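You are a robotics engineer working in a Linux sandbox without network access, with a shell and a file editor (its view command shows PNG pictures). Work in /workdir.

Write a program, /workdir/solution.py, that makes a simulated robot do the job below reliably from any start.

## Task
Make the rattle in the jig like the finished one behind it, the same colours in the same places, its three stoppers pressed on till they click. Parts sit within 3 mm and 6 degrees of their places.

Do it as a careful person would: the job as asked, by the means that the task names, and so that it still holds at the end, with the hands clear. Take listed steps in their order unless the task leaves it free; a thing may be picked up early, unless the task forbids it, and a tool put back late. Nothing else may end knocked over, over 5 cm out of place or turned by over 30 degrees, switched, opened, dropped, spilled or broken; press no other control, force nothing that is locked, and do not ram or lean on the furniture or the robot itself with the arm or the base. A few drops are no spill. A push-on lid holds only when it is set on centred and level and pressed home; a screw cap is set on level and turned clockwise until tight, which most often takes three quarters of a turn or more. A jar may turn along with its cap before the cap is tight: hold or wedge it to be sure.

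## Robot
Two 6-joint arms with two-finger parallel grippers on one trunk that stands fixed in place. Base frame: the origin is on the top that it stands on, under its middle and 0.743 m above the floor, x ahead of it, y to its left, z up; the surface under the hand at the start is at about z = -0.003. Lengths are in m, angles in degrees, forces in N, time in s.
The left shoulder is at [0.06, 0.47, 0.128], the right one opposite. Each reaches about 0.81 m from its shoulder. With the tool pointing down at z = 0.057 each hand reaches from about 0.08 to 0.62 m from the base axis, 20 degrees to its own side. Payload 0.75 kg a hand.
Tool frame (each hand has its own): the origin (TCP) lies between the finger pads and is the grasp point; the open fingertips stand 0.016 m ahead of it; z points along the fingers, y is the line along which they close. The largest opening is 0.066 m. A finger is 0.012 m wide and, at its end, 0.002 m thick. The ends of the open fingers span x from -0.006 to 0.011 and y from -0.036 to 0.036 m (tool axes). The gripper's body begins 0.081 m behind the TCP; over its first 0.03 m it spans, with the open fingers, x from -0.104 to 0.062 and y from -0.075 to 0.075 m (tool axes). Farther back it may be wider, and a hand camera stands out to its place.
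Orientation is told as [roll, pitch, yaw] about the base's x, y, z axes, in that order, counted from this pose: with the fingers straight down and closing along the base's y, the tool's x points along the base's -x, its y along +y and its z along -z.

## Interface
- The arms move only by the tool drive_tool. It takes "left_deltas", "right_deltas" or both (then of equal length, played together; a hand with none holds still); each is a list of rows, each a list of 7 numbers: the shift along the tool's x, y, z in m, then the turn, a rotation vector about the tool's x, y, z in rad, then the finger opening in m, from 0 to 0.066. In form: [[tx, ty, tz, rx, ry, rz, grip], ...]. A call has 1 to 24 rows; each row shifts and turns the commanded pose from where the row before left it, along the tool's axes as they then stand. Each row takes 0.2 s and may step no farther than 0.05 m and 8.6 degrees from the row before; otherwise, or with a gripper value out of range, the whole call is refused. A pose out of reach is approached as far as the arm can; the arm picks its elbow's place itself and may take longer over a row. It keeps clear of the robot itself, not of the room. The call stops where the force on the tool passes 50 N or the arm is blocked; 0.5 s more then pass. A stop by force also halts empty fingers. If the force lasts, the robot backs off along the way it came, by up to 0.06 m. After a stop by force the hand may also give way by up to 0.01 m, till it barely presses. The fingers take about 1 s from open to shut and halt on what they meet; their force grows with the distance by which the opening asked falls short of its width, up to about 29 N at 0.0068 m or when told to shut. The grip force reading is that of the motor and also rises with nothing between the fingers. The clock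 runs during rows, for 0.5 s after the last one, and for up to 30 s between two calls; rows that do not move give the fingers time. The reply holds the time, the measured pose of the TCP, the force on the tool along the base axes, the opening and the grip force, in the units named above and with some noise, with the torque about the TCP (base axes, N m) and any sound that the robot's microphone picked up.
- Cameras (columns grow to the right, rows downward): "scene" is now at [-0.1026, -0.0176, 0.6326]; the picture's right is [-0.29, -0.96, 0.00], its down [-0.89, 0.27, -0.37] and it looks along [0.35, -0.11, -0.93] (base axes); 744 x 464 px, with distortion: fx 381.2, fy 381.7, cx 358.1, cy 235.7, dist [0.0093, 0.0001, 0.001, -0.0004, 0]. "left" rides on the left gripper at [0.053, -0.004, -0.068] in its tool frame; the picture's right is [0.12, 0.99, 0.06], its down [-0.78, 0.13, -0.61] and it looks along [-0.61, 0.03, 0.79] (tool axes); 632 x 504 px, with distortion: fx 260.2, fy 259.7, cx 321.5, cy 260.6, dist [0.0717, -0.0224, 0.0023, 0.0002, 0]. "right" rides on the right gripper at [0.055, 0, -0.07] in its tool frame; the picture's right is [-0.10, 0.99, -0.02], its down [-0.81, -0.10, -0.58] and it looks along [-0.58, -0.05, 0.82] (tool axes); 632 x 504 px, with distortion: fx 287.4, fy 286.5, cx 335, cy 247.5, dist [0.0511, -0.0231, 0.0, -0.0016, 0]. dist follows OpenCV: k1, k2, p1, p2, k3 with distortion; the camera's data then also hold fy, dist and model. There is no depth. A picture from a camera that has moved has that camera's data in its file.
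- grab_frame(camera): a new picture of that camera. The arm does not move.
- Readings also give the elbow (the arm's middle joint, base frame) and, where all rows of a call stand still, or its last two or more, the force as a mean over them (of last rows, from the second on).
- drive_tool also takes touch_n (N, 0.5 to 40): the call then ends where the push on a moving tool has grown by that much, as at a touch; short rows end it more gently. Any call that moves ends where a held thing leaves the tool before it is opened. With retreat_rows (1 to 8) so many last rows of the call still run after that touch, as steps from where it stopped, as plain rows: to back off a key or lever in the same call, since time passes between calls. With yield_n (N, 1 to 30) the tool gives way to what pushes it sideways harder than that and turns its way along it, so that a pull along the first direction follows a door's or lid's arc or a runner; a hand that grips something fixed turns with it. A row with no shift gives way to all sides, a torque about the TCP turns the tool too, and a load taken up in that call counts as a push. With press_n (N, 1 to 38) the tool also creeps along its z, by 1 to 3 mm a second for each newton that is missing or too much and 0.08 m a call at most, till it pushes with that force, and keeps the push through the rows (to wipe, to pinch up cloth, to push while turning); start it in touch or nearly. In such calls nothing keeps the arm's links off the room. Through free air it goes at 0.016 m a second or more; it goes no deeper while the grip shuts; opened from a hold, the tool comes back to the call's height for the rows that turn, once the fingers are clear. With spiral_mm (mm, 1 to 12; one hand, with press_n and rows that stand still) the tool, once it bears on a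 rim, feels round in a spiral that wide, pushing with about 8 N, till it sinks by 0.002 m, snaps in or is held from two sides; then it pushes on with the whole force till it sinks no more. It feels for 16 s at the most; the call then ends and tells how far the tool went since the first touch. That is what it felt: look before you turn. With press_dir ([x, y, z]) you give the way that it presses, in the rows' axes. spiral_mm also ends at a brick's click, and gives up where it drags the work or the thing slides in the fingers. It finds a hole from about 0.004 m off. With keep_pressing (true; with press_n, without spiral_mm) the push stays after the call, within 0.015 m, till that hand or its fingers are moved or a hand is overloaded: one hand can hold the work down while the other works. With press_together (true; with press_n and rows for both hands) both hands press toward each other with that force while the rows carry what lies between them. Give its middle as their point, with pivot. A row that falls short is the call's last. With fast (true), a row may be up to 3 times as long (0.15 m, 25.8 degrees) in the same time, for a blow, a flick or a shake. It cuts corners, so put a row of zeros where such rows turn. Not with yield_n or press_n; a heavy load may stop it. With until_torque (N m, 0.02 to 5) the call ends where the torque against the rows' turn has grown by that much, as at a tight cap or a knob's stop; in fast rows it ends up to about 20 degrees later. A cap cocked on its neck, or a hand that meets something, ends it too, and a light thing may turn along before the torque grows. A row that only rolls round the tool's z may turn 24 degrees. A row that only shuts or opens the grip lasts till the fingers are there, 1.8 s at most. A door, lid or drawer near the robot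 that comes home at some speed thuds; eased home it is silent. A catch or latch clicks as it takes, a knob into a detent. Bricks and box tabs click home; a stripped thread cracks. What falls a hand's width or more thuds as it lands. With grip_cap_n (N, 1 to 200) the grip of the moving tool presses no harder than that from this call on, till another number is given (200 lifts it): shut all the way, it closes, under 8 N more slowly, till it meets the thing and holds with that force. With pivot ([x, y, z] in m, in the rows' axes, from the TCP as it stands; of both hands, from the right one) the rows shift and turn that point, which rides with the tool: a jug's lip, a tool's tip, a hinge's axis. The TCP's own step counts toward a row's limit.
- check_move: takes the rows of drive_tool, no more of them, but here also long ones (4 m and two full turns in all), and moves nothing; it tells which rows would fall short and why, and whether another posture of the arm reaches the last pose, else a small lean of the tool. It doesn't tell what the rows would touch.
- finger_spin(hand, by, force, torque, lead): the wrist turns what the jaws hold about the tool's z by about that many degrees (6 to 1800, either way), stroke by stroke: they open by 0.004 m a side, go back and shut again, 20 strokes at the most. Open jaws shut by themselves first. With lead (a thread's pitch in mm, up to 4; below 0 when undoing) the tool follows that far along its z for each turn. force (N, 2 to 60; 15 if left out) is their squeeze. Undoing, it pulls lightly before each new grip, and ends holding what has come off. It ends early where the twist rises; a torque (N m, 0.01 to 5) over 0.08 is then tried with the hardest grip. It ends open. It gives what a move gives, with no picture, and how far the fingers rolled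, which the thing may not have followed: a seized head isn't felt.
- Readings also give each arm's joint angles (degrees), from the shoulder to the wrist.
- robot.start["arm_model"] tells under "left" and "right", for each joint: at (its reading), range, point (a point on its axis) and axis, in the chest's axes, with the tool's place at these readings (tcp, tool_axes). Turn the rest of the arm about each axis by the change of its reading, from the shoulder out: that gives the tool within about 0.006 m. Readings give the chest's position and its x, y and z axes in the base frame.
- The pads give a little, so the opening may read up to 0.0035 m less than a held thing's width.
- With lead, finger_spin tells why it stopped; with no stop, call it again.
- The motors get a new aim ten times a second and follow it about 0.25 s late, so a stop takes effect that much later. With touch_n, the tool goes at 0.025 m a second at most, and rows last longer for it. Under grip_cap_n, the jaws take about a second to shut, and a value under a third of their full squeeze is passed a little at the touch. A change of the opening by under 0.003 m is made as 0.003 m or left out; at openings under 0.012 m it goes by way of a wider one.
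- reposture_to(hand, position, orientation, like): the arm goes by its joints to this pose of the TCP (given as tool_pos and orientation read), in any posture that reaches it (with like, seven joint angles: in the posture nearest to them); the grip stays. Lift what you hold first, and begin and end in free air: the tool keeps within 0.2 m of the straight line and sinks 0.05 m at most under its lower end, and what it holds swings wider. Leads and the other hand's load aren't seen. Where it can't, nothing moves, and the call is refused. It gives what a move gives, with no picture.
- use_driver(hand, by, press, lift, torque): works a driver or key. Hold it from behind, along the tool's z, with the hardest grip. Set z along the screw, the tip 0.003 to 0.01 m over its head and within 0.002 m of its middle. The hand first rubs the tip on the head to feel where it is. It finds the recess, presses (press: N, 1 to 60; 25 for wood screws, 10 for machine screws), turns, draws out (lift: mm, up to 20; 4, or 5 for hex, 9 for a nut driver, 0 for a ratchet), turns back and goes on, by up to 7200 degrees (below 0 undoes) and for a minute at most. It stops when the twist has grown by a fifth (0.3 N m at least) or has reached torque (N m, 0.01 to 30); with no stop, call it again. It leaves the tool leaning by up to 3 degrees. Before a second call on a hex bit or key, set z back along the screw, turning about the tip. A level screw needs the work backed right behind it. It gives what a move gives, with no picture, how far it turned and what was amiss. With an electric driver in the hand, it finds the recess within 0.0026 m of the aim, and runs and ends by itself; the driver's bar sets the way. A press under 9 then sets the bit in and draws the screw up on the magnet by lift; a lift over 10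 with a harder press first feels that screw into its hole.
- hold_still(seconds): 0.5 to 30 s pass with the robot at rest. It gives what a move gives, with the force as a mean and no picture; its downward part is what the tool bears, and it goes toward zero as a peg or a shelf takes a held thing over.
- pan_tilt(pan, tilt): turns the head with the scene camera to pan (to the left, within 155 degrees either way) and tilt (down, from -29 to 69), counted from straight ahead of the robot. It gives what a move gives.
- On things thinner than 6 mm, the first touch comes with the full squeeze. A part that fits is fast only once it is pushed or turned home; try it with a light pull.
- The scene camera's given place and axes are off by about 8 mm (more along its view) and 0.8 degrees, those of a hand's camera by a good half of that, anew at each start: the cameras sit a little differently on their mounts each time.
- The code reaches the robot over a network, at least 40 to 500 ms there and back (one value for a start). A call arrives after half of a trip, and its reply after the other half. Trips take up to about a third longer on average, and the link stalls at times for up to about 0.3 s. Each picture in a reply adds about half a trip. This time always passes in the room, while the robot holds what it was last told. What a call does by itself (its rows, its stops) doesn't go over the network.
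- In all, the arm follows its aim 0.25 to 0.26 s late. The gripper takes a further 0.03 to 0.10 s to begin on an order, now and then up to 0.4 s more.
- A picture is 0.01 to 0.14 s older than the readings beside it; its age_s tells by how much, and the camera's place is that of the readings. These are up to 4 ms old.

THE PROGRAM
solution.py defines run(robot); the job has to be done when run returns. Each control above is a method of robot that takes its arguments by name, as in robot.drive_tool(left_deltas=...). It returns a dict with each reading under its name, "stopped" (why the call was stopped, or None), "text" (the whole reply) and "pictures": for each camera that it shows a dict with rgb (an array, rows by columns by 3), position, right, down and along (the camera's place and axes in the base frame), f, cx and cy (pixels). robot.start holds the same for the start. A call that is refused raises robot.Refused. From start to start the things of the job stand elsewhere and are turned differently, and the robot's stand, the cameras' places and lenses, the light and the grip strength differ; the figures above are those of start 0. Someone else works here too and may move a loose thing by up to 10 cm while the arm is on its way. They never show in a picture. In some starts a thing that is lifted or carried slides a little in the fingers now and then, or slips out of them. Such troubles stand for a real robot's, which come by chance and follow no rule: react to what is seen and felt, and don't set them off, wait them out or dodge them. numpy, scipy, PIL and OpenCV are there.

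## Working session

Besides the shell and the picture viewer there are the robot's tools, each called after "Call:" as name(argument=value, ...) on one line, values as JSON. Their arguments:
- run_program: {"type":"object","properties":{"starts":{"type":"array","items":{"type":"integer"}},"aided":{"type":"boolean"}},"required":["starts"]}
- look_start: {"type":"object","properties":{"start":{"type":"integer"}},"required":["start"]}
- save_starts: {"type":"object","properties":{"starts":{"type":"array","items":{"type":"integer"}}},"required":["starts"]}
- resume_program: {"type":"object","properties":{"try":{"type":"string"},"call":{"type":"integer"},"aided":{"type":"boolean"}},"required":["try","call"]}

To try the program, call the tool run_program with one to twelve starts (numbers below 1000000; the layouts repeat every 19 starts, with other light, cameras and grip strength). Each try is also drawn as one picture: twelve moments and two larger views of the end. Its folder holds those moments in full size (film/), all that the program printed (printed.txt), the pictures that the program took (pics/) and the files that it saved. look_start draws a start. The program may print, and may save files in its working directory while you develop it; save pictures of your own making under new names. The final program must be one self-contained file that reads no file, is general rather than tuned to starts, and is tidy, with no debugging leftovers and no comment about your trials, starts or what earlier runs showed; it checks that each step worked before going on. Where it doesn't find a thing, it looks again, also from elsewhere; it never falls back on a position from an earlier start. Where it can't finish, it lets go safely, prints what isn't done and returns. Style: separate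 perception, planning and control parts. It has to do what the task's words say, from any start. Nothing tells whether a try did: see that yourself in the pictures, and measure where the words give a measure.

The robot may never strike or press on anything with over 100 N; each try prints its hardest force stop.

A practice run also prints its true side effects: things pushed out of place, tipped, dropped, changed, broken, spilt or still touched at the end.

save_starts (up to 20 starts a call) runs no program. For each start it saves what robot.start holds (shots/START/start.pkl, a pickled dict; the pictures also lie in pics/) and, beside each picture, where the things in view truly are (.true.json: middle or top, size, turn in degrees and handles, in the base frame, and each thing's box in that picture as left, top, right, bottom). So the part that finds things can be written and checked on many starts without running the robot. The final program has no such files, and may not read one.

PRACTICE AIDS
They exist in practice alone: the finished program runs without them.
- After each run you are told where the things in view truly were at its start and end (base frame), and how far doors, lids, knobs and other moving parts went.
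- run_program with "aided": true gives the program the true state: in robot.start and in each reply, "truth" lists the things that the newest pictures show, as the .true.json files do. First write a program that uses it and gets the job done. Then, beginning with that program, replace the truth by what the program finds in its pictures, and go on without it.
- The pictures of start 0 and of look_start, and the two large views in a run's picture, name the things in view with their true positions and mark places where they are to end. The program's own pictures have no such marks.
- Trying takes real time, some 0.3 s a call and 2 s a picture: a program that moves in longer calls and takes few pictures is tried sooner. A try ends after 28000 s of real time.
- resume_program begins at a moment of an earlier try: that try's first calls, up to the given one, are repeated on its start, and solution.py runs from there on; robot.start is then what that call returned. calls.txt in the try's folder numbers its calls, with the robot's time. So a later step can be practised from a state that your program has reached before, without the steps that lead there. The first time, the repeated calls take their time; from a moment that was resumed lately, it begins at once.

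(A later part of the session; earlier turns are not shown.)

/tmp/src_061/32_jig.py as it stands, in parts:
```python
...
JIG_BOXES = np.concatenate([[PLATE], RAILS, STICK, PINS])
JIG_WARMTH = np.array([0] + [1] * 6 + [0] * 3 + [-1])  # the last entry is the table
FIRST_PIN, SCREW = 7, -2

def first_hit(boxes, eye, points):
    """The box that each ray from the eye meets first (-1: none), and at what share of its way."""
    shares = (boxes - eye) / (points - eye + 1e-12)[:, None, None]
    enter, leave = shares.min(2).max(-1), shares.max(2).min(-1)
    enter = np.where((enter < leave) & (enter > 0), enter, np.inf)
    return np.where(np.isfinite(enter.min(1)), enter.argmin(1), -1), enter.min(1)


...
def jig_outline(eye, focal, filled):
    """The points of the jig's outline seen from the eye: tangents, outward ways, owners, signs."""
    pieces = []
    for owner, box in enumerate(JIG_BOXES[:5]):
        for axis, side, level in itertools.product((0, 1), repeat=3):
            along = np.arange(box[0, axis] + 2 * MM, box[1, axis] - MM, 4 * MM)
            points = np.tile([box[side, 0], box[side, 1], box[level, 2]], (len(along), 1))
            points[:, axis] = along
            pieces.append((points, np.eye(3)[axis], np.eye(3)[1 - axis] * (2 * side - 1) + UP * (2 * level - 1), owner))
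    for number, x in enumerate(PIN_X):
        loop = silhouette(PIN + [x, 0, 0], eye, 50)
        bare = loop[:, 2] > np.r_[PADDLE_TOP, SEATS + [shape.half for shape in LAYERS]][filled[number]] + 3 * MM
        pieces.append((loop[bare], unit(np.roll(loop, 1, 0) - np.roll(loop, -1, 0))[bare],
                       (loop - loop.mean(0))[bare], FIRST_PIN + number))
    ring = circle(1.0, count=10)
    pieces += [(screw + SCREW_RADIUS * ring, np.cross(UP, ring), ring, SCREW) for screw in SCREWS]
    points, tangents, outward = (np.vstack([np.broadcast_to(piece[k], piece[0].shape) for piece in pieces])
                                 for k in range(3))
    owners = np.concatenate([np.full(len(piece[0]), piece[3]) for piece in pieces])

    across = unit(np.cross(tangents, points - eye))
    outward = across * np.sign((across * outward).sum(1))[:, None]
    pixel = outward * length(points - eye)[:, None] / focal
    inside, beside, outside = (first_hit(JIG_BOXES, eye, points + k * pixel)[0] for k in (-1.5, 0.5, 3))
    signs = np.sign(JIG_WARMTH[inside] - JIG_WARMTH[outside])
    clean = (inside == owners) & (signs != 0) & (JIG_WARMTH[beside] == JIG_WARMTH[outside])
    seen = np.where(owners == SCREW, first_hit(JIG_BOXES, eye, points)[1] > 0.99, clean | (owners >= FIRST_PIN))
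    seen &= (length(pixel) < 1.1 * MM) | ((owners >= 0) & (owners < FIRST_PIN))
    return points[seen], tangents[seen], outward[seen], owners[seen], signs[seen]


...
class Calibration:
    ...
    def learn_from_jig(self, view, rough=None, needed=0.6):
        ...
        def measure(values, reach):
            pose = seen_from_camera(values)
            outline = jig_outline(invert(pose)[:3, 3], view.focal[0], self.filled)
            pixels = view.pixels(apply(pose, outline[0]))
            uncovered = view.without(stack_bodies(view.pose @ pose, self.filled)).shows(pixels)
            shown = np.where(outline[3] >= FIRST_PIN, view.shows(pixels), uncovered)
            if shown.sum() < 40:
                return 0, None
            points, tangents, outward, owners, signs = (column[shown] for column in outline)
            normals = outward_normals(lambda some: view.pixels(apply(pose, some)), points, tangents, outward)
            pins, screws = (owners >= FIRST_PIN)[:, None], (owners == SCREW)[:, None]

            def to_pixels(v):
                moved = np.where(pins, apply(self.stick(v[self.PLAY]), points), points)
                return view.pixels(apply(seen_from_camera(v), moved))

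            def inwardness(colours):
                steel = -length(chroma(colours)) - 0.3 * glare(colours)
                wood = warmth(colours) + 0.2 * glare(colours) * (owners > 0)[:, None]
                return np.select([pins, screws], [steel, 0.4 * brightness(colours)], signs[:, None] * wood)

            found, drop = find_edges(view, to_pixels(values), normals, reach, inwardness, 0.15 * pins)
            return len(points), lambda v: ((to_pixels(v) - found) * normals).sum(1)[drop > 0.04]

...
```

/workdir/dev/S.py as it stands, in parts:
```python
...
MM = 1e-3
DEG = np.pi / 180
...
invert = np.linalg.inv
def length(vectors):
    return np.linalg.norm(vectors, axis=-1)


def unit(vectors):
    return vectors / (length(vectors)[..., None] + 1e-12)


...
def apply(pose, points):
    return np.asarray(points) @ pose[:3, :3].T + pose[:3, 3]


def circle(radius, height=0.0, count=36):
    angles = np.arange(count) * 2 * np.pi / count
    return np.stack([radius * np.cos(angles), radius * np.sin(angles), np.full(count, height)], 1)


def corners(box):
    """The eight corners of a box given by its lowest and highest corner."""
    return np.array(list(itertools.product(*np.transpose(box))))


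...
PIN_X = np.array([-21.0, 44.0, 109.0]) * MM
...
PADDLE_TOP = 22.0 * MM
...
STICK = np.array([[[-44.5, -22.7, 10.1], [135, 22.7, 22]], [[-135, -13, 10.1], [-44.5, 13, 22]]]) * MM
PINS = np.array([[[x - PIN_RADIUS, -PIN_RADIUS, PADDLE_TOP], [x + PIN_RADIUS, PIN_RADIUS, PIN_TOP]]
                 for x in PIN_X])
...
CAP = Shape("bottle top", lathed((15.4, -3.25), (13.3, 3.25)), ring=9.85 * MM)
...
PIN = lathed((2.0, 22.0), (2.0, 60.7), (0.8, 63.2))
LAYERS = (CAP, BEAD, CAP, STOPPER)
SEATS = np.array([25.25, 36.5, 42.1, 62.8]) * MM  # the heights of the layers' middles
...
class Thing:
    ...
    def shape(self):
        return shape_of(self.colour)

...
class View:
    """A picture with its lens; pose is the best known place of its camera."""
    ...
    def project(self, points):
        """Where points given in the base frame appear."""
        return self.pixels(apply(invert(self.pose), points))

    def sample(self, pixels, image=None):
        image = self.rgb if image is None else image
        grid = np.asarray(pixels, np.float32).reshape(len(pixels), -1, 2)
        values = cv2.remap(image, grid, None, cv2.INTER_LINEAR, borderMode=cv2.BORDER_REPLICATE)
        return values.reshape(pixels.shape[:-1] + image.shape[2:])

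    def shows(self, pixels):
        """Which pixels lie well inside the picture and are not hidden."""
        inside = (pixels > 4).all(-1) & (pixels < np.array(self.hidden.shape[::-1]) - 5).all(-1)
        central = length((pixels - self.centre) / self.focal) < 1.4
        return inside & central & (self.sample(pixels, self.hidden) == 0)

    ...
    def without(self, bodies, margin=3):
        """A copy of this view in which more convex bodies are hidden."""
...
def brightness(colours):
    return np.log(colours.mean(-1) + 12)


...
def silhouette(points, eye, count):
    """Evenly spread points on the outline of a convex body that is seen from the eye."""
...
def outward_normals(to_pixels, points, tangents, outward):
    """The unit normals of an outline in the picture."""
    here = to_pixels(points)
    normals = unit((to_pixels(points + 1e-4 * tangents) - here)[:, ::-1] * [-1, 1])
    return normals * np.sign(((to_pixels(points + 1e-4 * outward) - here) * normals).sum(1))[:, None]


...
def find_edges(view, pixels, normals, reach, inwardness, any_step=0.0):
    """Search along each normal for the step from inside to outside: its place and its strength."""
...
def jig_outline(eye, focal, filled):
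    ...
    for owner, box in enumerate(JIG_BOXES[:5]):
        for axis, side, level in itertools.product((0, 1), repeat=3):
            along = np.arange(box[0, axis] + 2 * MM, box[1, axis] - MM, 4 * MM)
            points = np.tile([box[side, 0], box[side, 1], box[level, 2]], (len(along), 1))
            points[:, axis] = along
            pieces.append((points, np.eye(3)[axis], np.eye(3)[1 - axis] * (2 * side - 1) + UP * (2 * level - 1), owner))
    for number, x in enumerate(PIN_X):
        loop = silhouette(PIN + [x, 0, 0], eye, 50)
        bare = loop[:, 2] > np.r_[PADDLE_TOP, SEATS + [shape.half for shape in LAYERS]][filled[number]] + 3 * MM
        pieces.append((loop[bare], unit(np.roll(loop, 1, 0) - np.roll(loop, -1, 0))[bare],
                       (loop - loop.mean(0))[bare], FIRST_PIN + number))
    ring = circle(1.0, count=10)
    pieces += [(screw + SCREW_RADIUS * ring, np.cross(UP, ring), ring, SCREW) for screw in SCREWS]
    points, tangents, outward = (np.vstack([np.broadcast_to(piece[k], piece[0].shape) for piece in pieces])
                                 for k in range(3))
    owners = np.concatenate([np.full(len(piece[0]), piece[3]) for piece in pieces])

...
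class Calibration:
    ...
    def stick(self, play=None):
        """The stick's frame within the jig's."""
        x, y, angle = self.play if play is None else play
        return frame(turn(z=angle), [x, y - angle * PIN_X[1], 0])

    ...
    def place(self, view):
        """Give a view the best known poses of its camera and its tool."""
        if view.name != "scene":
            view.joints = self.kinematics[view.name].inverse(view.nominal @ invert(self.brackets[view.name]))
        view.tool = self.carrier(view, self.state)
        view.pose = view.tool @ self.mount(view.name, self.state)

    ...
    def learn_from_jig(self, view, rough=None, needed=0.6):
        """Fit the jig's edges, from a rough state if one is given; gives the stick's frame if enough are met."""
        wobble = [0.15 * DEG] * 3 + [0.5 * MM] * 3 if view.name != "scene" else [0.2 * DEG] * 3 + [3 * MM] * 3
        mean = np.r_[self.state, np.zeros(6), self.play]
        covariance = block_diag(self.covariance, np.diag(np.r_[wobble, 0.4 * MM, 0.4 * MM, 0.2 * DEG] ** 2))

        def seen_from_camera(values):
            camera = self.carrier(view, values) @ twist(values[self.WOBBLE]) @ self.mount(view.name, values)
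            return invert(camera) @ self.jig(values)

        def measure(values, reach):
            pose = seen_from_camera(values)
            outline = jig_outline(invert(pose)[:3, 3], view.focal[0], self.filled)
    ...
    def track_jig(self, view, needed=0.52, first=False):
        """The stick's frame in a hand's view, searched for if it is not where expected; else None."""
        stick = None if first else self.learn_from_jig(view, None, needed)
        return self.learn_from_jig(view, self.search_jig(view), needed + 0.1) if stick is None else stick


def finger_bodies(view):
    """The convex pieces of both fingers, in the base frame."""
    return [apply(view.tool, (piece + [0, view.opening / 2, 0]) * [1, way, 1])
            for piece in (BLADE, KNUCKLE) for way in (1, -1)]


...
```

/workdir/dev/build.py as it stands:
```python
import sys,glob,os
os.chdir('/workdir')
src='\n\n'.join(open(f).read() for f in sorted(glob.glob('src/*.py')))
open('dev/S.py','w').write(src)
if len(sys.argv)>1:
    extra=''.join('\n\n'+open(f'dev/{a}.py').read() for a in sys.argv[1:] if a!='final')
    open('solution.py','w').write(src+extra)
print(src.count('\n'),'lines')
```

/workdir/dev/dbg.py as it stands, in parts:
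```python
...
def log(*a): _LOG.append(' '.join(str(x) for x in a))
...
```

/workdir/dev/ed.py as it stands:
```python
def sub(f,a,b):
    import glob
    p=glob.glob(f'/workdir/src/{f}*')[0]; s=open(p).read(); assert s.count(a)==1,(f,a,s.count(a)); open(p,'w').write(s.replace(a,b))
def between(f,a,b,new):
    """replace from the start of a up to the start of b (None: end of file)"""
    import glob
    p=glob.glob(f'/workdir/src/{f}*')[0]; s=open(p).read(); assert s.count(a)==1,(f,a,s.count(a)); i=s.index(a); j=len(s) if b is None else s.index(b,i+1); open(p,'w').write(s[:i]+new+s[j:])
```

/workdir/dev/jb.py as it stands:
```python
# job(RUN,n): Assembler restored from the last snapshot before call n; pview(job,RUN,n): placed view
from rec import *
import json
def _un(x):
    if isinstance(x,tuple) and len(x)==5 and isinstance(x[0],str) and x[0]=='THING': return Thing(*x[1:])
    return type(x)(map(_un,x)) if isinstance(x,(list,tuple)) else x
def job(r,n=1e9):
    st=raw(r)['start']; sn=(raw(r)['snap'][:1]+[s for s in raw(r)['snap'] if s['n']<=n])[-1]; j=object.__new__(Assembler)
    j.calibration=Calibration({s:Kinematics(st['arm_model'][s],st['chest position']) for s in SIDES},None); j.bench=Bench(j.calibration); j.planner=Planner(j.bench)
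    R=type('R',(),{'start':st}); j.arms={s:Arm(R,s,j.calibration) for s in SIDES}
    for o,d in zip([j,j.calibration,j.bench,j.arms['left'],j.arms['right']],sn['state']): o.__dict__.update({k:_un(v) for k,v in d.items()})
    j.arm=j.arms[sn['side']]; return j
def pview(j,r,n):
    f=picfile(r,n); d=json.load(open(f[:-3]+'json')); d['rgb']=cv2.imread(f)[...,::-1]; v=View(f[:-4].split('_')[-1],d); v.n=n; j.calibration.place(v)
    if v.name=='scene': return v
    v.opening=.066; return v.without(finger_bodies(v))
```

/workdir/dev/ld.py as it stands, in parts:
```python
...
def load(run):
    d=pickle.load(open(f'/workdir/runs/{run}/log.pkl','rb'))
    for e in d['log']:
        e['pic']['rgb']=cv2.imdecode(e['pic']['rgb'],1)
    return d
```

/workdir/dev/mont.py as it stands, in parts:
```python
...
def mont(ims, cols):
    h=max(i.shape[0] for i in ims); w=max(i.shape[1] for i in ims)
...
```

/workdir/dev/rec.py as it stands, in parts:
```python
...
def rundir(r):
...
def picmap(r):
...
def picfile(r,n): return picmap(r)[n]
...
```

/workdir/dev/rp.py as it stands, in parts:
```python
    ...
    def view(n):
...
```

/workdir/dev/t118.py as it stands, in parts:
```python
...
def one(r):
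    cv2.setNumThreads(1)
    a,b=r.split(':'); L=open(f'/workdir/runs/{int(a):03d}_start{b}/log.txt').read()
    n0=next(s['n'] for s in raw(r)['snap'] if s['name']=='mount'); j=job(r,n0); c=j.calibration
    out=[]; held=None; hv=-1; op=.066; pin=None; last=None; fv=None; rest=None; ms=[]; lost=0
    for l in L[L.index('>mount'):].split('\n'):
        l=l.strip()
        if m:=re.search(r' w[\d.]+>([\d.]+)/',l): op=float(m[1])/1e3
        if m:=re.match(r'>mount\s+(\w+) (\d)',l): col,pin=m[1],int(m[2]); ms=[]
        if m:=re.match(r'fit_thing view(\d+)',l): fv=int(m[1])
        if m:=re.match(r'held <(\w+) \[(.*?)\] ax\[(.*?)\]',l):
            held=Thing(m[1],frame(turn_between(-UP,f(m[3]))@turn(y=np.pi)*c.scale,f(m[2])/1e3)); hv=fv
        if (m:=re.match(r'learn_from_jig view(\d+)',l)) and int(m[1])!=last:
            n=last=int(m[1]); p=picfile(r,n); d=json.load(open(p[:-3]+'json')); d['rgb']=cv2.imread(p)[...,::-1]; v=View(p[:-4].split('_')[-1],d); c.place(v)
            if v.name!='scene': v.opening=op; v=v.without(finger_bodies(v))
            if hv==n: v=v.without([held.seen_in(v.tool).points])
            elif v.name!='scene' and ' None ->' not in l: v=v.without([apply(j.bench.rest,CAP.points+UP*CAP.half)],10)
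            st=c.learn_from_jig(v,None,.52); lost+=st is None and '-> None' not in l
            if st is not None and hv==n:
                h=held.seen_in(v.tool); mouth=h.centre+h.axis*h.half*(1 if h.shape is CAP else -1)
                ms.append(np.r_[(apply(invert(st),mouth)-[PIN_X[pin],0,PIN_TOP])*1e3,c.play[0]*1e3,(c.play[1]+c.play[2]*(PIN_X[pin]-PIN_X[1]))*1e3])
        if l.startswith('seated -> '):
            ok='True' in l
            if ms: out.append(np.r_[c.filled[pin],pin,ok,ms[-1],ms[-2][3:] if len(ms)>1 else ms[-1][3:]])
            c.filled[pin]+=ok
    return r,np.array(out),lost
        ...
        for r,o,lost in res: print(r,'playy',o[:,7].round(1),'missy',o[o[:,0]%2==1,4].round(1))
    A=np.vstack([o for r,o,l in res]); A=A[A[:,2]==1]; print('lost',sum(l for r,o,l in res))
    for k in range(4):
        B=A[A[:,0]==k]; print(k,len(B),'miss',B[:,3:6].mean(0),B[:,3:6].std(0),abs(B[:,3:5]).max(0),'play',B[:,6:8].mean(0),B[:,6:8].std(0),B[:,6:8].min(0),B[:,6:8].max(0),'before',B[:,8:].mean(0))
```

```bash
cd /workdir/dev; sed -i "s/r'learn_from_jig view/r'learn_from_jig +view/" t118.py; export OMP_NUM_THREADS=1 OPENBLAS_NUM_THREADS=1; time python3 t118.py 59,61,62 v
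```

```text
59:156 playy [-0.1 -0.1 -0.   1.6  1.3  2.7  0.4  0.5 -0.2  1.1  1.   1.8] missy [-0.6 -0.5 -0.4  0.2  0.3 -0.6]
59:165 playy [0.5 0.4 0.3 0.6 0.8 1.3 0.8 0.6 0.9 0.2 1.  1.8] missy [-0.8 -0.5 -1.   0.4 -0.4 -1. ]
59:166 playy [0.3 0.5 0.4 0.5 0.9 0.7 0.7 0.8 0.9 0.8 0.9 0.8] missy [-0.4 -0.3  0.8  0.2 -0.1  0.1]
59:167 playy [0.2 0.  0.4 0.8 1.3 1.8 0.9 0.9 1.3 1.4 1.3 1.1] missy [-1.2  0.  -0.5  0.  -0.3  0. ]
59:169 playy [ 0.4  0.1  0.   1.   1.1  1.1  1.1  0.8  0.7  0.4  0.1 -0.9] missy [-0.8  0.2  0.2  0.2 -0.7  0.4]
59:170 playy [0.3 0.4 0.4 1.1 1.2 1.4 0.8 0.9 1.  0.9 1.  1.7] missy [-1.  -0.8  0.4 -0.1 -0.1 -0.8]
59:177 playy [ 0.5 -0.1 -0.4  0.6  0.1  0.5  0.1  0.  -0.4  0.6  0.6 -0.6] missy [-0.6  0.5 -0.3 -0.  -1.1  0.2]
59:323 playy [ 0.1 -0.4 -0.4  0.5  0.7  1.3  1.2  1.   1.   1.1  1.6  1.5] missy [-0.1 -0.5 -0.5 -0.2 -0.7  0.1]
61:171 playy [0.5 0.3 0.5 0.5 1.2 1.4 1.4 1.2 0.8 1.1 1.  1.7] missy [-0.6  0.2  1.3  0.1 -0.6 -0.3]
61:180 playy [ 0.5 -0.4 -0.   0.3  0.5  1.1  1.6  0.4 -0.2  0.6  0.5  1.3] missy [-1.5 -1.2 -1.1  0.4 -1.  -0.6]
61:182 playy [0.1 0.2 0.3 0.  1.  1.1 0.9 0.9 0.9 0.8 1.1 1.4] missy [-0.5 -0.5  0.1 -0.2 -0.1 -0.6]
61:183 playy [0.8 0.6 0.7 0.5 1.1 1.8 0.7 0.9 1.3 0.9 1.  0.3] missy [-0.6 -0.8 -0.   0.4  0.2  0.1]
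61:184 playy [ 0.3  0.   0.3  0.   0.3  0.6  0.2  0.3  0.7 -0.4 -0.   1.1] missy [ 0.2  0.2 -0.6 -0.   0.3 -0.5]
61:185 playy [0.5 0.5 0.4 0.3 1.  1.4 0.7 0.9 0.9 1.  1.  2. ] missy [-0.9 -0.4  0.1  0.4  0.  -1.5]
61:186 playy [0.5 0.4 0.5 0.4 0.4 0.3 1.1 1.1 1.  0.7 0.  0.1] missy [-0.1 -0.8 -0.2 -0.2 -0.4 -1.7]
61:187 playy [0.2 0.2 0.3 0.1 0.9 0.8 0.8 0.9 1.  1.2 0.8 0.6] missy [-0.9 -0.1  0.3  0.1  0.1  0.3]
62:188 playy [0.3 0.5 0.7 0.6 1.2 1.4 0.9 0.8 1.2 0.8 1.1 2.3] missy [-0.9 -0.2 -0.   0.2 -0.1  1.9]
62:189 playy [ 0.3 -0.1 -0.1 -0.5  0.5  1.   0.8  0.6  0.9  0.6  0.5  1. ] missy [-0.5 -0.7 -0.1  0.   0.1  0. ]
62:190 playy [0.7 0.5 0.5 0.3 1.  2.  0.9 1.3 1.3 2.  1.1 1.1] missy [-0.5 -0.5  0.5  0.1  0.3  0.1]
62:191 playy [0.4 0.7 1.2 1.8 1.  1.2 1.  1.  0.7 0.6 0.4 0.1] missy [ 0.1 -0.9  0.6 -1.4 -0.1 -1.2]
62:192 playy [0.1 0.2 0.2 0.6 1.1 1.2 0.7 0.4 0.8 0.7 1.1 1.5] missy [-0.2 -0.7  0.1 -0.1 -0.2 -0.7]
62:193 playy [0.2 0.1 0.  0.3 1.  1.  0.9 0.9 0.9 0.8 0.8 0.7] missy [-0.2 -0.5 -0.5  0.  -0.4  0.1]
62:194 playy [ 0.3 -0.2 -0.4  0.6  0.8  0.9  1.   0.5  0.3  0.5  0.6  0.6] missy [-0.3 -0.3  0.   0.2 -0.8 -0.4]
62:195 playy [0.5 0.3 0.4 1.  1.  1.2 1.1 1.1 1.1 1.2 1.1 0.9] missy [-0.2 -0.2  0.3 -0.1 -0.4 -0.2]
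lost 0
0 72 miss [-0.03  0.11 -9.75] [0.67 0.61 1.16] [1.48 1.72] play [0.15 0.27] [0.45 0.3 ] [-1.24 -0.42] [1.37 1.24] before [0.12 0.33]
1 72 miss [  0.1   -0.32 -10.18] [0.57 0.5  1.51] [1.34 1.53] play [0.15 0.89] [0.52 0.52] [-1.19 -0.5 ] [1.06 2.66] before [0.2  0.57]
2 72 miss [-0.    0.13 -9.57] [0.68 0.67 1.17] [1.53 1.82] play [0.  0.8] [0.62 0.37] [-1.49 -0.41] [1.11 1.59] before [-0.01  0.87]
3 71 miss [-0.3  -0.2  -5.73] [0.42 0.47 3.57] [1.35 1.71] play [0.01 0.86] [0.63 0.55] [-1.29 -0.87] [1.06 2.01] before [0.03 0.77]
real	1m40.723s
user	3m9.259s
sys	0m0.962s
```

```bash
cd /workdir/dev; sed -i 's/A=A\[A\[:,2\]==1\]/A=A[(A[:,2]==1)\&(A[:,5]<-3)]/' t118.py; cat > t119.py <<'E'
from jb import *
import sys
ims=[]
for a in sys.argv[1:]:
    r,n=a.rsplit(':',1); m=picmap(r); n=min(m,key=lambda k:abs(k-int(n)-.1)); j=job(r,n); v=pview(j,r,n); c=j.calibration; st=c.track_jig(v); Z=2.2
    im=cv2.resize(cv2.imread(picfile(r,n)),None,fx=Z,fy=Z,interpolation=cv2.INTER_CUBIC)
    st=st@invert(c.stick())
    for box in STICK:
        for ax,side in itertools.product((0,1),(0,1)):
            al=np.arange(box[0,ax],box[1,ax],4*MM); P=np.tile([box[side,0],box[side,1],box[1,2]],(len(al),1)); P[:,ax]=al
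            for q in v.project(apply(st,P)): cv2.circle(im,tuple(np.round((q+.5)*Z-.5).astype(int).tolist()),1,(255,0,255),-1)
    im=im[int(60*Z):int(310*Z),int(190*Z):]; cv2.putText(im,f'{r} {n}',(5,20),0,.6,(255,0,255),2); ims.append(im)
cv2.imwrite('v.png',mont(ims,2))
E
python3 t119.py 62:188:760 62:189:111 61:185:630 59:169:600
```

```text
(no output)
```

View /workdir/dev/v.png

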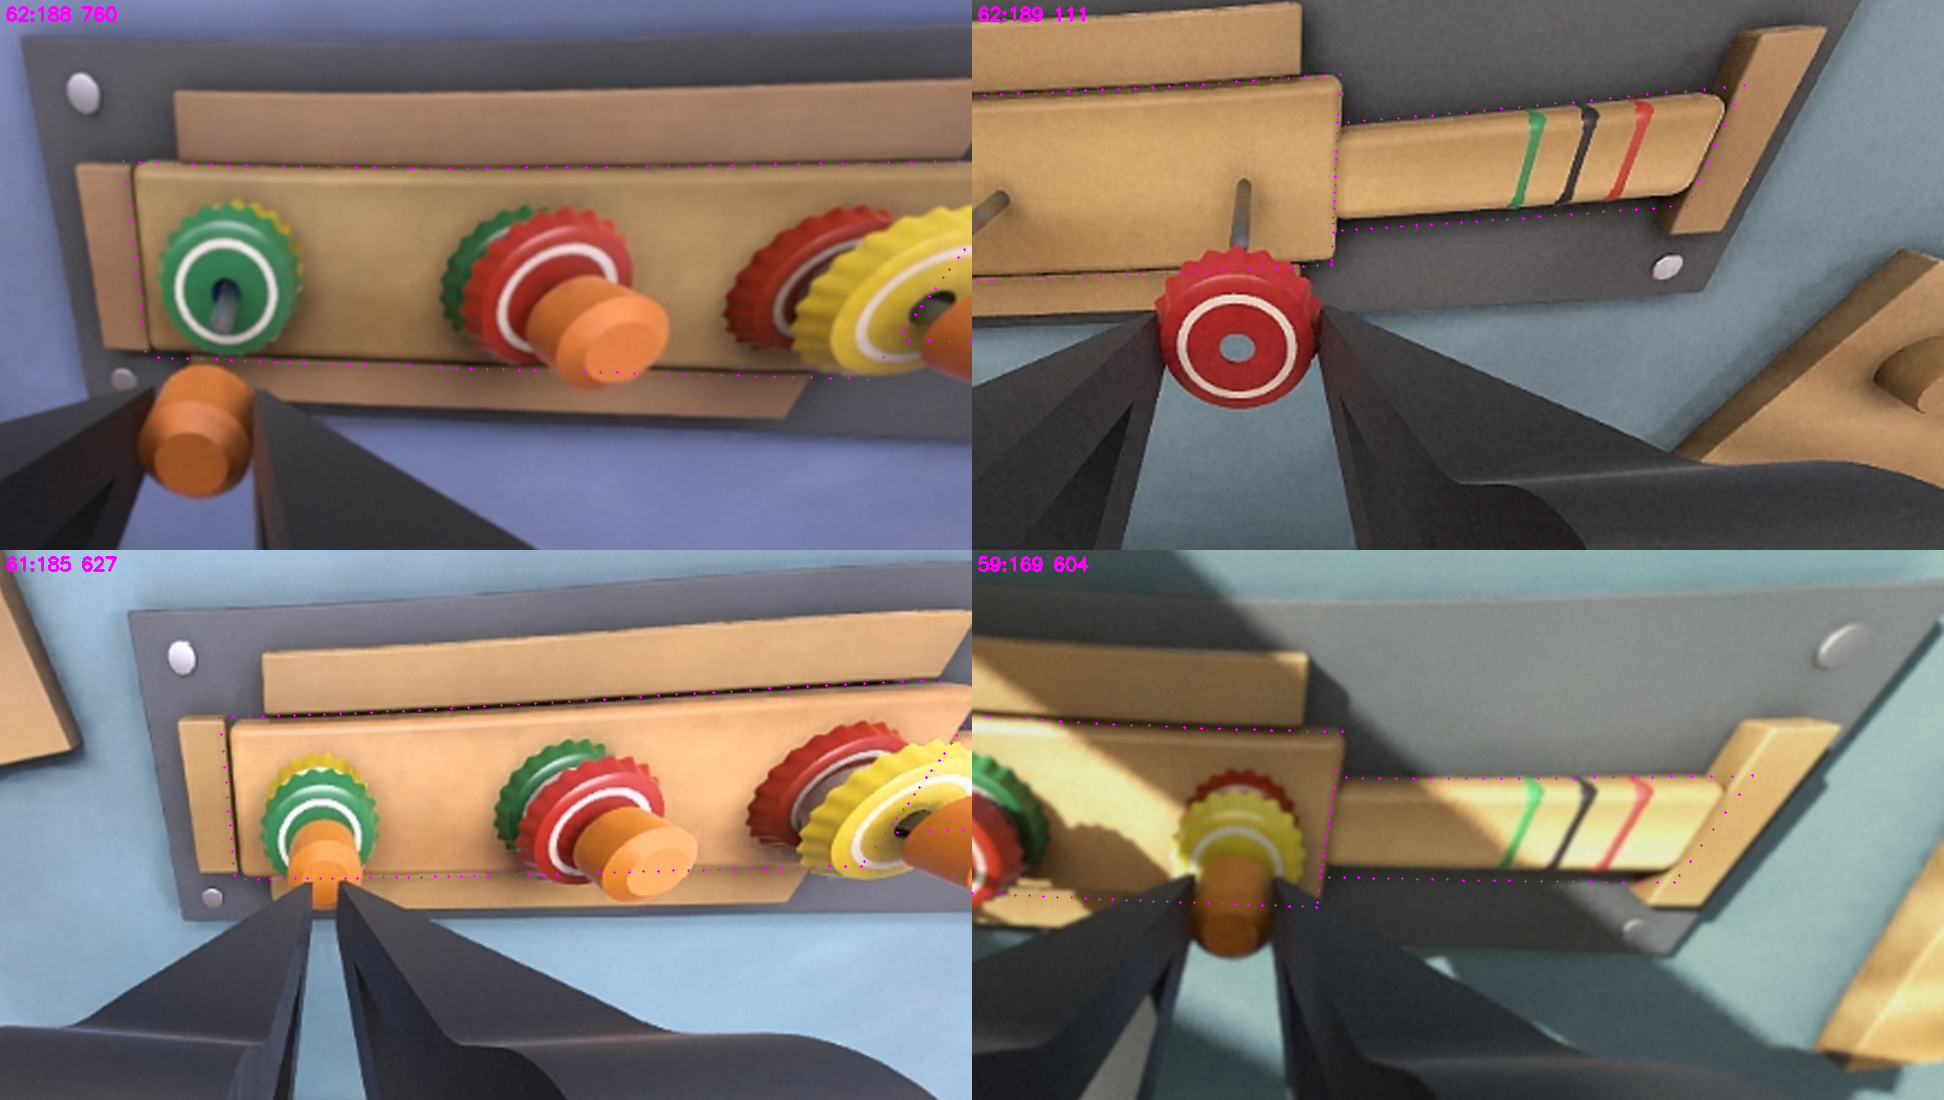

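```bash
cd /workdir/dev; cat > t120.py <<'E'
# where the paddle's edges lie (stick frame, mm) in first-layer aim views
from jb import *
import sys,re,glob
np.set_printoptions(precision=2,suppress=True,linewidth=200)
R=[]
for d in [d for x in sys.argv[1].split(',') for d in sorted(glob.glob(f'/workdir/runs/{int(x):03d}_start*'))]:
    r=f"{int(d.split('/')[-1][:3])}:{d.split('start')[1]}"; L=open(d+'/log.txt').read()
    for k,seg in enumerate(L.split('>thread')[1:4]):
        n=int(re.search(r'learn_from_jig +view(\d+)',seg)[1]); j=job(r,n); c=j.calibration
        p=picfile(r,n); dd=json.load(open(p[:-3]+'json')); dd['rgb']=cv2.imread(p)[...,::-1]; v=View(p[:-4].split('_')[-1],dd); c.place(v); v.opening=.029; v=v.without(finger_bodies(v)+[apply(v.tool,CAP.points*1.2+[.004,0,.011])])
        st=c.track_jig(v); row=[]
        for ax,sg,val,rng in ((1,-1,-21.7,(-42,132)),(1,1,21.7,(-42,132)),(0,1,134,(-19,19)),(0,-1,-44,(-19,19))):
            al=np.arange(*rng,4.); P=np.zeros((len(al),3)); P[:,ax]=val; P[:,1-ax]=al; P[:,2]=20.5; P*=MM; o=np.eye(3)[ax]*sg
            to=lambda X:v.project(apply(st,X)); px=to(P); nn=outward_normals(to,P,np.eye(3)[1-ax]+0*P,o+0*P)
            fd,dr=find_edges(v,px,nn,5,lambda c:.4*brightness(c)); ok=v.shows(px)&(dr>.04)
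            mm=((fd-px)*nn).sum(1)/((to(P+o*MM)-px)*nn).sum(1)*sg+val
            row+=[np.median(mm[ok]),np.median(abs(mm[ok]-np.median(mm[ok]))),ok.sum()/v.shows(px).sum()] if ok.sum()>2 else [np.nan]*3
        R.append(np.r_[k,row,c.play[0]*1e3,(c.play[1]+c.play[2]*(k-1)*.065)*1e3])
R=np.array(R)
for k in range(3): print(k,np.nanmean(R[R[:,0]==k],0)[1:],'\n ',np.nanstd(R[R[:,0]==k],0)[1:])
E
python3 t120.py 59,61,62 2>/dev/null
```

```text
0 [-22.06   0.09   1.    20.67   0.11   0.96 133.15   0.09   0.67 -45.19   0.41   0.95   0.34   0.46] 
  [0.23 0.07 0.   0.24 0.07 0.11 0.19 0.11 0.17 0.41 0.21 0.07 0.2  0.16]
1 [-22.04   0.09   1.    20.76   0.11   0.96 133.09   0.07   0.89 -45.14   0.2    0.82   0.12   0.3 ] 
  [0.23 0.06 0.   0.23 0.05 0.11 0.13 0.04 0.07 0.21 0.1  0.11 0.24 0.21]
2 [-22.06   0.1    1.    20.85   0.1    0.95 133.43   0.03   1.   -45.11   0.18   0.8   -0.23   0.26] 
  [0.27 0.06 0.   0.2  0.07 0.12 0.16 0.02 0.   0.25 0.38 0.17 0.35 0.4 ]
```

```bash
cd /workdir/dev; cp -r ../src /tmp/src_062; python3 - <<'E'
from ed import *
sub('20',"""PINS = np.array(""","""PADDLE = corners(np.array([[-44.9, -21.3, 17.5], [133.3, 21.3, 20.5]]) * MM)  # what shows of it between the rails
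PINS = np.array(""")
sub('32',"FIRST_PIN, SCREW = 7, -2","ON_PADDLE, ON_PIN, ON_SCREW = 5, 7, -2  # what a point of the outline lies on, if not on the plate or a rail")
between('32',"    for number, x in enumerate(PIN_X):\n        loop","    ring = circle(1.0, count=10)","""    bare_from = np.r_[PADDLE_TOP, SEATS + [shape.half for shape in LAYERS]][filled] + 3 * MM
    pins = [(ON_PIN, PIN + [x, 0, 0], 50, lowest) for x, lowest in zip(PIN_X, bare_from)]
    for owner, body, count, lowest in [(ON_PADDLE, PADDLE, 100, 0)] + pins:
        loop = silhouette(body, eye, count)
        columns = loop, unit(np.roll(loop, 1, 0) - np.roll(loop, -1, 0)), loop - loop.mean(0)
        pieces.append((*(column[loop[:, 2] > lowest] for column in columns), owner))
""")
sub('32',"""    seen = np.where(owners == SCREW, first_hit(JIG_BOXES, eye, points)[1] > 0.99, clean | (owners >= FIRST_PIN))
    seen &= (length(pixel) < 1.1 * MM) | ((owners >= 0) & (owners < FIRST_PIN))""","""    seen = np.where(owners == ON_SCREW, first_hit(JIG_BOXES, eye, points)[1] > 0.99, clean | (owners >= ON_PADDLE))
    seen &= (length(pixel) < 1.1 * MM) | ((owners >= 0) & (owners < ON_PADDLE))""")
sub('32',"outline[3] >= FIRST_PIN","outline[3] == ON_PIN")
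sub('32',"pins, screws = (owners >= FIRST_PIN)[:, None], (owners == SCREW)[:, None]","paddle, pins, screws = (owners[:, None] == owner for owner in (ON_PADDLE, ON_PIN, ON_SCREW))")
sub('32',"np.where(pins, apply(self.stick","np.where(paddle | pins, apply(self.stick")
sub('32',"np.select([pins, screws]","np.select([pins, paddle | screws]")
E
sed -n 28,58p ../src/32_jig.py; python3 build.py; export OMP_NUM_THREADS=1 OPENBLAS_NUM_THREADS=1; time python3 t118.py 59,61,62 v
```

```text
def jig_outline(eye, focal, filled):
    """The points of the jig's outline seen from the eye: tangents, outward ways, owners, signs."""
    pieces = []
    for owner, box in enumerate(JIG_BOXES[:5]):
        for axis, side, level in itertools.product((0, 1), repeat=3):
            along = np.arange(box[0, axis] + 2 * MM, box[1, axis] - MM, 4 * MM)
            points = np.tile([box[side, 0], box[side, 1], box[level, 2]], (len(along), 1))
            points[:, axis] = along
            pieces.append((points, np.eye(3)[axis], np.eye(3)[1 - axis] * (2 * side - 1) + UP * (2 * level - 1), owner))
    bare_from = np.r_[PADDLE_TOP, SEATS + [shape.half for shape in LAYERS]][filled] + 3 * MM
    pins = [(ON_PIN, PIN + [x, 0, 0], 50, lowest) for x, lowest in zip(PIN_X, bare_from)]
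    for owner, body, count, lowest in [(ON_PADDLE, PADDLE, 100, 0)] + pins:
        loop = silhouette(body, eye, count)
        columns = loop, unit(np.roll(loop, 1, 0) - np.roll(loop, -1, 0)), loop - loop.mean(0)
        pieces.append((*(column[loop[:, 2] > lowest] for column in columns), owner))
    ring = circle(1.0, count=10)
    pieces += [(screw + SCREW_RADIUS * ring, np.cross(UP, ring), ring, SCREW) for screw in SCREWS]
    points, tangents, outward = (np.vstack([np.broadcast_to(piece[k], piece[0].shape) for piece in pieces])
                                 for k in range(3))
    owners = np.concatenate([np.full(len(piece[0]), piece[3]) for piece in pieces])

    across = unit(np.cross(tangents, points - eye))
    outward = across * np.sign((across * outward).sum(1))[:, None]
    pixel = outward * length(points - eye)[:, None] / focal
    inside, beside, outside = (first_hit(JIG_BOXES, eye, points + k * pixel)[0] for k in (-1.5, 0.5, 3))
    signs = np.sign(JIG_WARMTH[inside] - JIG_WARMTH[outside])
    clean = (inside == owners) & (signs != 0) & (JIG_WARMTH[beside] == JIG_WARMTH[outside])
    seen = np.where(owners == ON_SCREW, first_hit(JIG_BOXES, eye, points)[1] > 0.99, clean | (owners >= ON_PADDLE))
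    seen &= (length(pixel) < 1.1 * MM) | ((owners >= 0) & (owners < ON_PADDLE))
    return points[seen], tangents[seen], outward[seen], owners[seen], signs[seen]
1975 linesmultiprocessing.pool.RemoteTraceback: 
"""
Traceback (most recent call last):
  File "/workdir/dev/t118.py", line 23, in one
    st=c.learn_from_jig(v,None,.52); lost+=st is None and '-> None' not in l
  File "/workdir/dev/S.py", line 653, in learn_from_jig
    fit = fit_outline(measure, mean, mean, covariance, (4, 3, 2) if view.name == "scene" else (10, 6, 4, 3))
  File "/workdir/dev/S.py", line 443, in fit_outline
    tried, residuals = measure(fit.values, reach)
                       ~~~~~~~^^^^^^^^^^^^^^^^^^^
  File "/workdir/dev/S.py", line 630, in measure
    outline = jig_outline(invert(pose)[:3, 3], view.focal[0], self.filled)
  File "/workdir/dev/S.py", line 495, in jig_outline
    pieces += [(screw + SCREW_RADIUS * ring, np.cross(UP, ring), ring, SCREW) for screw in SCREWS]
                                                                       ^^^^^
NameError: name 'SCREW' is not defined. Did you mean: 'SCREWS'?
"""

The above exception was the direct cause of the following exception:

Traceback (most recent call last):
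  File "/workdir/dev/t118.py", line 34, in <module>
    with mp.Pool(2) as P: res=P.map(one,rs,1)
                              ~~~~~^^^^^^^^^^
NameError: name 'SCREW' is not defined

real	0m0.785s
user	0m1.014s
sys	0m0.114s
```

```bash
cd /workdir/dev; sed -i 's/ring, SCREW) for/ring, ON_SCREW) for/' ../src/32_jig.py; grep -n "FIRST_PIN" ../src/*; python3 build.py; export OMP_NUM_THREADS=1 OPENBLAS_NUM_THREADS=1; time python3 t118.py 59,61,62 v
```

```text
1975 lines
59:156 playy [-0.1 -0.1 -0.2  0.2  1.1 -0.2  0.6  0.1 -0.4  0.3  0.9  0.9] missy [ 0.7 -0.3  2.6  0.9  0.4  0.3]
59:165 playy [1.1 0.8 0.8 0.7 1.1 1.3 1.1 1.1 1.1 0.6 1.1 1.1] missy [-0.8 -0.6 -0.9  0.1 -0.5 -0.2]
59:166 playy [0.4 0.3 0.2 0.6 0.7 0.6 0.7 0.7 0.6 0.8 0.8 1. ] missy [-0.7 -0.3  0.8 -0.  -0.3 -0.3]
59:167 playy [-0.   0.   0.1 -0.3 -0.2 -0.4  0.8  0.8  0.9 -0.3 -0.3 -0.4] missy [-0.2  1.5  1.6  1.6  1.1  1.4]
59:169 playy [ 0.3 -0.1 -0.4  0.8  0.6  0.4  1.   0.5 -0.1  0.2 -0.7 -0.9] missy [-1.   0.2  0.6  0.1 -0.3  0.1]
59:170 playy [0.3 0.2 0.3 0.  1.  1.1 0.9 1.  0.8 1.1 1.  1. ] missy [-0.1 -0.9  0.5 -0.4 -0.4 -0.3]
59:177 playy [ 0.2 -0.2 -0.5  0.7 -0.2  0.5 -0.  -0.1 -0.5  0.8  0.1 -0. ] missy [-0.9  0.6 -0.4 -0.3 -0.8 -0.5]
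59:323 playy [-0.3 -0.5 -0.4  0.   0.1  1.3  0.2  0.6  1.   0.4  0.8  1. ] missy [ 0.2 -0.4 -0.8  0.3 -0.1  0.3]
61:171 playy [ 0.   0.3  0.4 -0.2  0.5  1.1  0.8  1.1  0.7  0.7  0.9  0.3] missy [-0.1  0.7  1.4  0.3 -0.6  0.8]
61:180 playy [-0.3 -0.5 -0.5  0.6  0.4 -0.2  1.2  0.2 -0.9  0.4 -0.3  0.4] missy [-2.  -1.1  0.1  0.3 -0.4  0.3]
61:182 playy [ 0.2  0.1  0.   0.7  0.9 -0.3  0.7 -0.2 -0.4 -0.3 -0.3 -0.3] missy [-1.4 -0.5  1.2  0.5  0.9  0.8]
61:183 playy [ 0.7  0.6  0.5 -0.1 -0.1 -0.1  0.3 -0.4 -0.5 -0.5 -0.3 -0.5] missy [-0.1  0.1  1.6  1.4  1.1  0.7]
61:184 playy [1.  0.7 0.8 0.4 0.1 1.2 0.8 1.  1.3 0.  0.3 0.9] missy [-0.1  0.4 -1.2 -0.3 -0.1 -0.3]
61:185 playy [0.4 0.4 0.3 0.2 1.1 1.3 1.  1.  0.8 1.1 1.2 0. ] missy [-0.9 -0.5  0.1  0.2 -0.2  0.4]
61:186 playy [ 0.4  0.4  0.4  0.9  0.4  0.9  1.1  1.1  0.   0.8  0.1 -0.1] missy [-0.8 -0.9 -0.9 -0.3 -0.6 -1.6]
61:187 playy [0.2 0.2 0.2 0.5 0.9 0.3 0.8 0.9 0.9 1.  1.1 0.9] missy [-1.2 -0.2  0.5  0.1 -0.2 -0.1]
62:188 playy [ 0.2  0.3  0.2  0.6  0.4 -0.1 -0.4 -0.3  0.7 -0.1 -0.1  0.2] missy [-1.1  0.3  1.2  0.7  0.8  3.7]
62:189 playy [ 0.4 -0.1 -0.6 -0.3  0.6  0.8  0.6  0.7  0.7  0.4  1.   1.1] missy [-0.8 -0.8  0.1  0.1 -0.5 -0.1]
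62:190 playy [ 0.3  0.3  0.2 -0.6 -0.2 -0.2 -0.3 -0.3 -0.3 -0.2 -0.1 -0.3] missy [0.1 0.5 2.5 2.  1.1 1.1]
62:191 playy [0.1 0.8 0.9 0.  1.1 1.3 1.1 1.2 0.  0.6 0.4 0.2] missy [ 1.8 -1.   0.6 -1.3 -0.1 -1.3]
62:192 playy [0.4 0.2 0.2 0.8 1.1 1.3 0.4 0.6 0.8 1.1 1.2 1.2] missy [-0.4 -0.7  0.1 -0.4 -0.3 -0.4]
62:193 playy [ 0.2  0.2 -0.2  0.8  1.   0.8  0.9  1.   0.6  0.9  0.8  1.1] missy [-0.8 -0.5 -0.3 -0.1 -0.4 -0.3]
62:194 playy [ 0.3  0.  -0.1  0.6  0.9  1.1  1.   0.6  0.4  0.6  0.4  0.8] missy [-0.4 -0.4 -0.   0.1 -0.7 -0.7]
62:195 playy [-0.6 -0.7 -0.3 -0.2 -0.  -0.1  0.1  0.1 -0.  -0.2 -0.4 -0.3] missy [0.7 0.5 1.2 0.9 0.7 0.7]
lost 0
0 72 miss [-0.04  0.16 -9.86] [0.66 0.68 1.14] [1.37 1.98] play [0.11 0.16] [0.41 0.39] [-0.94 -0.65] [1.   1.08] before [0.07 0.15]
1 72 miss [  0.19  -0.04 -10.16] [0.8  0.91 1.54] [2.51 2.57] play [0.04 0.48] [0.62 0.53] [-1.61 -0.6 ] [1.37 1.32] before [0.11 0.21]
2 72 miss [-0.06  0.3  -9.64] [0.72 0.88 1.18] [2.45 2.81] play [-0.01  0.51] [0.6  0.54] [-0.97 -0.93] [1.29 1.28] before [-0.06  0.56]
3 62 miss [-0.15  0.18 -7.07] [0.54 0.62 0.54] [1.64 1.96] play [-0.13  0.42] [0.62 0.6 ] [-2.14 -0.88] [1.03 1.2 ] before [-0.04  0.31]
real	1m48.910s
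user	3m29.902s
sys	0m0.962s
```

```bash
cd /workdir/dev; cat > t121.py <<'E'
# rectified strips across the paddle's near and far edges, jig frame, with profile
from jb import *
import sys,re
ims=[]
for a in sys.argv[1:]:
    r,k=a.rsplit(':',1); L=open(rundir(r)+'/log.txt').read(); seg=L.split('>thread')[int(k)]
    n=int(re.search(r'learn_from_jig +view(\d+)',seg)[1]); j=job(r,n); c=j.calibration; v=pview(j,r,n); old=c.play.copy(); st=c.track_jig(v); st=st@invert(c.stick())
    row=[]
    for y0 in (-21.5,21.5):
        ys=y0+np.arange(-5,5,.05); xs=np.linspace(62,92,200)
        P=np.stack(np.broadcast_arrays(xs[None],ys[:,None],19.5),-1)*MM; im=v.sample(v.project(apply(st,P)))[...,::-1].clip(0,255).astype(np.uint8).copy()
        b=np.median(im.mean(-1),1)
        for i,x in enumerate(b): cv2.circle(im,(int(x*.78),i),1,(255,255,255),-1)
        for i in range(0,200,20): cv2.line(im,(0,i),(20 if i==100 else 8,i),(255,0,255),1)
        row.append(im)
    im=np.vstack(row); cv2.putText(im,f'{r} {old[1]*1e3:.1f}>{c.play[1]*1e3:.1f}',(25,15),0,.5,(255,0,0),1); ims.append(im)
cv2.imwrite('v.png',mont(ims,8))
E
python3 t121.py 59:167:2 59:167:11 62:190:2 62:190:11 61:183:2 61:183:11 62:195:2 62:195:11 62:188:2 62:188:12 62:192:2 62:192:11 59:165:2 59:165:11 61:182:2 61:182:11
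```

```text
(no output)
```

View /workdir/dev/v.png

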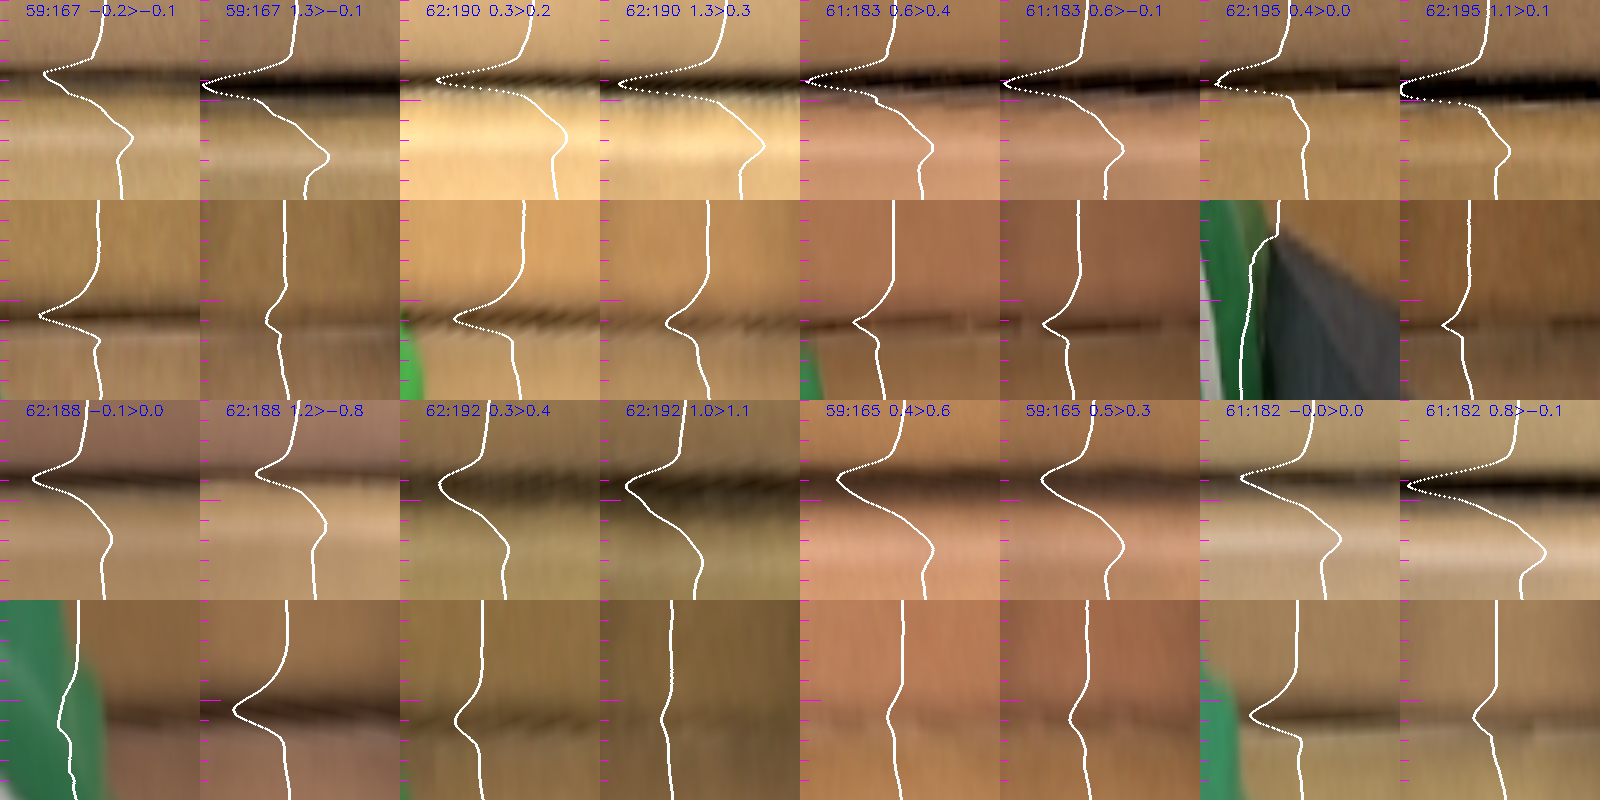

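```bash
cd /workdir/dev; cp -r ../src /tmp/src_paddle; cp /tmp/src_062/* ../src/; python3 build.py; sed -i 's/(A\[:,5\]<-3)\]/(A[:,5]<-3)]; A=A[A[:,0]%2==1]/; s/for k in range(4):/for k in (1,3):/' t118.py; export OMP_NUM_THREADS=1 OPENBLAS_NUM_THREADS=1
python3 - <<'E'
s=open('S.py').read()
s=s.replace("        mean = np.r_[self.state, np.zeros(6), self.play]","        mean = np.r_[self.state, np.zeros(6), self.play*KEEP]")
s=s.replace("0.4 * MM, 0.4 * MM, 0.2 * DEG] ** 2","SG * MM, SG * MM, SG*.5 * DEG] ** 2")
s=s.replace("[filled[number]] + 3 * MM","[filled[number]] + 3 * MM + (filled[number] in SKIP)")
s+="\nimport os\nKEEP,SG,SKIP=eval(os.environ.get('V','1,.4,()'))\n"
open('S.py','w').write(s)
E
for v in "1,.4,()" "0,.001,(0,1,2,3)" "0,.4,()" "1,.4,(1,3)" "0.8,.2,()"; do echo "$v"; V="$v" python3 t118.py 59,61,62; done
```

```text
1973 lines
1,.4,()
lost 0
1 72 miss [  0.1   -0.32 -10.18] [0.57 0.5  1.51] [1.34 1.53] play [0.15 0.89] [0.52 0.52] [-1.19 -0.5 ] [1.06 2.66] before [0.2  0.57]
3 62 miss [-0.31 -0.12 -7.07] [0.38 0.4  0.5 ] [1.35 1.46] play [0.07 0.89] [0.61 0.55] [-1.29 -0.87] [1.06 2.01] before [0.1  0.79]
0,.001,(0,1,2,3)
lost 2
1 72 miss [  0.21   0.62 -10.1 ] [0.94 0.81 1.5 ] [2.16 2.75] play [0. 0.] [0. 0.] [0. 0.] [0. 0.] before [0. 0.]
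3 62 miss [-0.28  0.78 -7.  ] [0.76 0.54 0.51] [1.7  2.21] play [0. 0.] [0. 0.] [0. 0.] [0. 0.] before [0. 0.]
0,.4,()
lost 0
1 72 miss [  0.06  -0.1  -10.18] [0.77 0.58 1.51] [2.07 1.53] play [0.12 0.63] [0.33 0.43] [-0.68 -0.52] [0.72 1.68] before [0.16 0.44]
3 62 miss [-0.17  0.4  -7.08] [0.64 0.45 0.53] [1.59 1.48] play [-0.08  0.26] [0.22 0.33] [-0.66 -0.39] [0.38 1.36] before [-0.03  0.18]
1,.4,(1,3)
lost 2
1 72 miss [  0.3   -0.22 -10.14] [0.72 0.71 1.52] [1.68 1.54] play [-0.09  0.82] [0.42 0.44] [-1.2 -0. ] [0.78 2.1 ] before [-0.12  0.69]
3 62 miss [ 0.03 -0.37 -7.02] [0.72 0.45 0.5 ] [1.55 1.57] play [-0.29  1.14] [0.57 0.45] [-1.28  0.13] [0.57 2.07] before [-0.29  1.14]
0.8,.2,()
lost 0
1 72 miss [  0.14  -0.05 -10.21] [0.69 0.57 1.5 ] [1.61 1.55] play [0.1  0.57] [0.33 0.37] [-0.78 -0.56] [0.73 1.25] before [0.12 0.44]
3 62 miss [-0.16  0.28 -7.13] [0.5  0.36 0.52] [1.47 0.99] play [-0.05  0.4 ] [0.28 0.27] [-0.58 -0.37] [0.55 1.26] before [-0.02  0.4 ]
```

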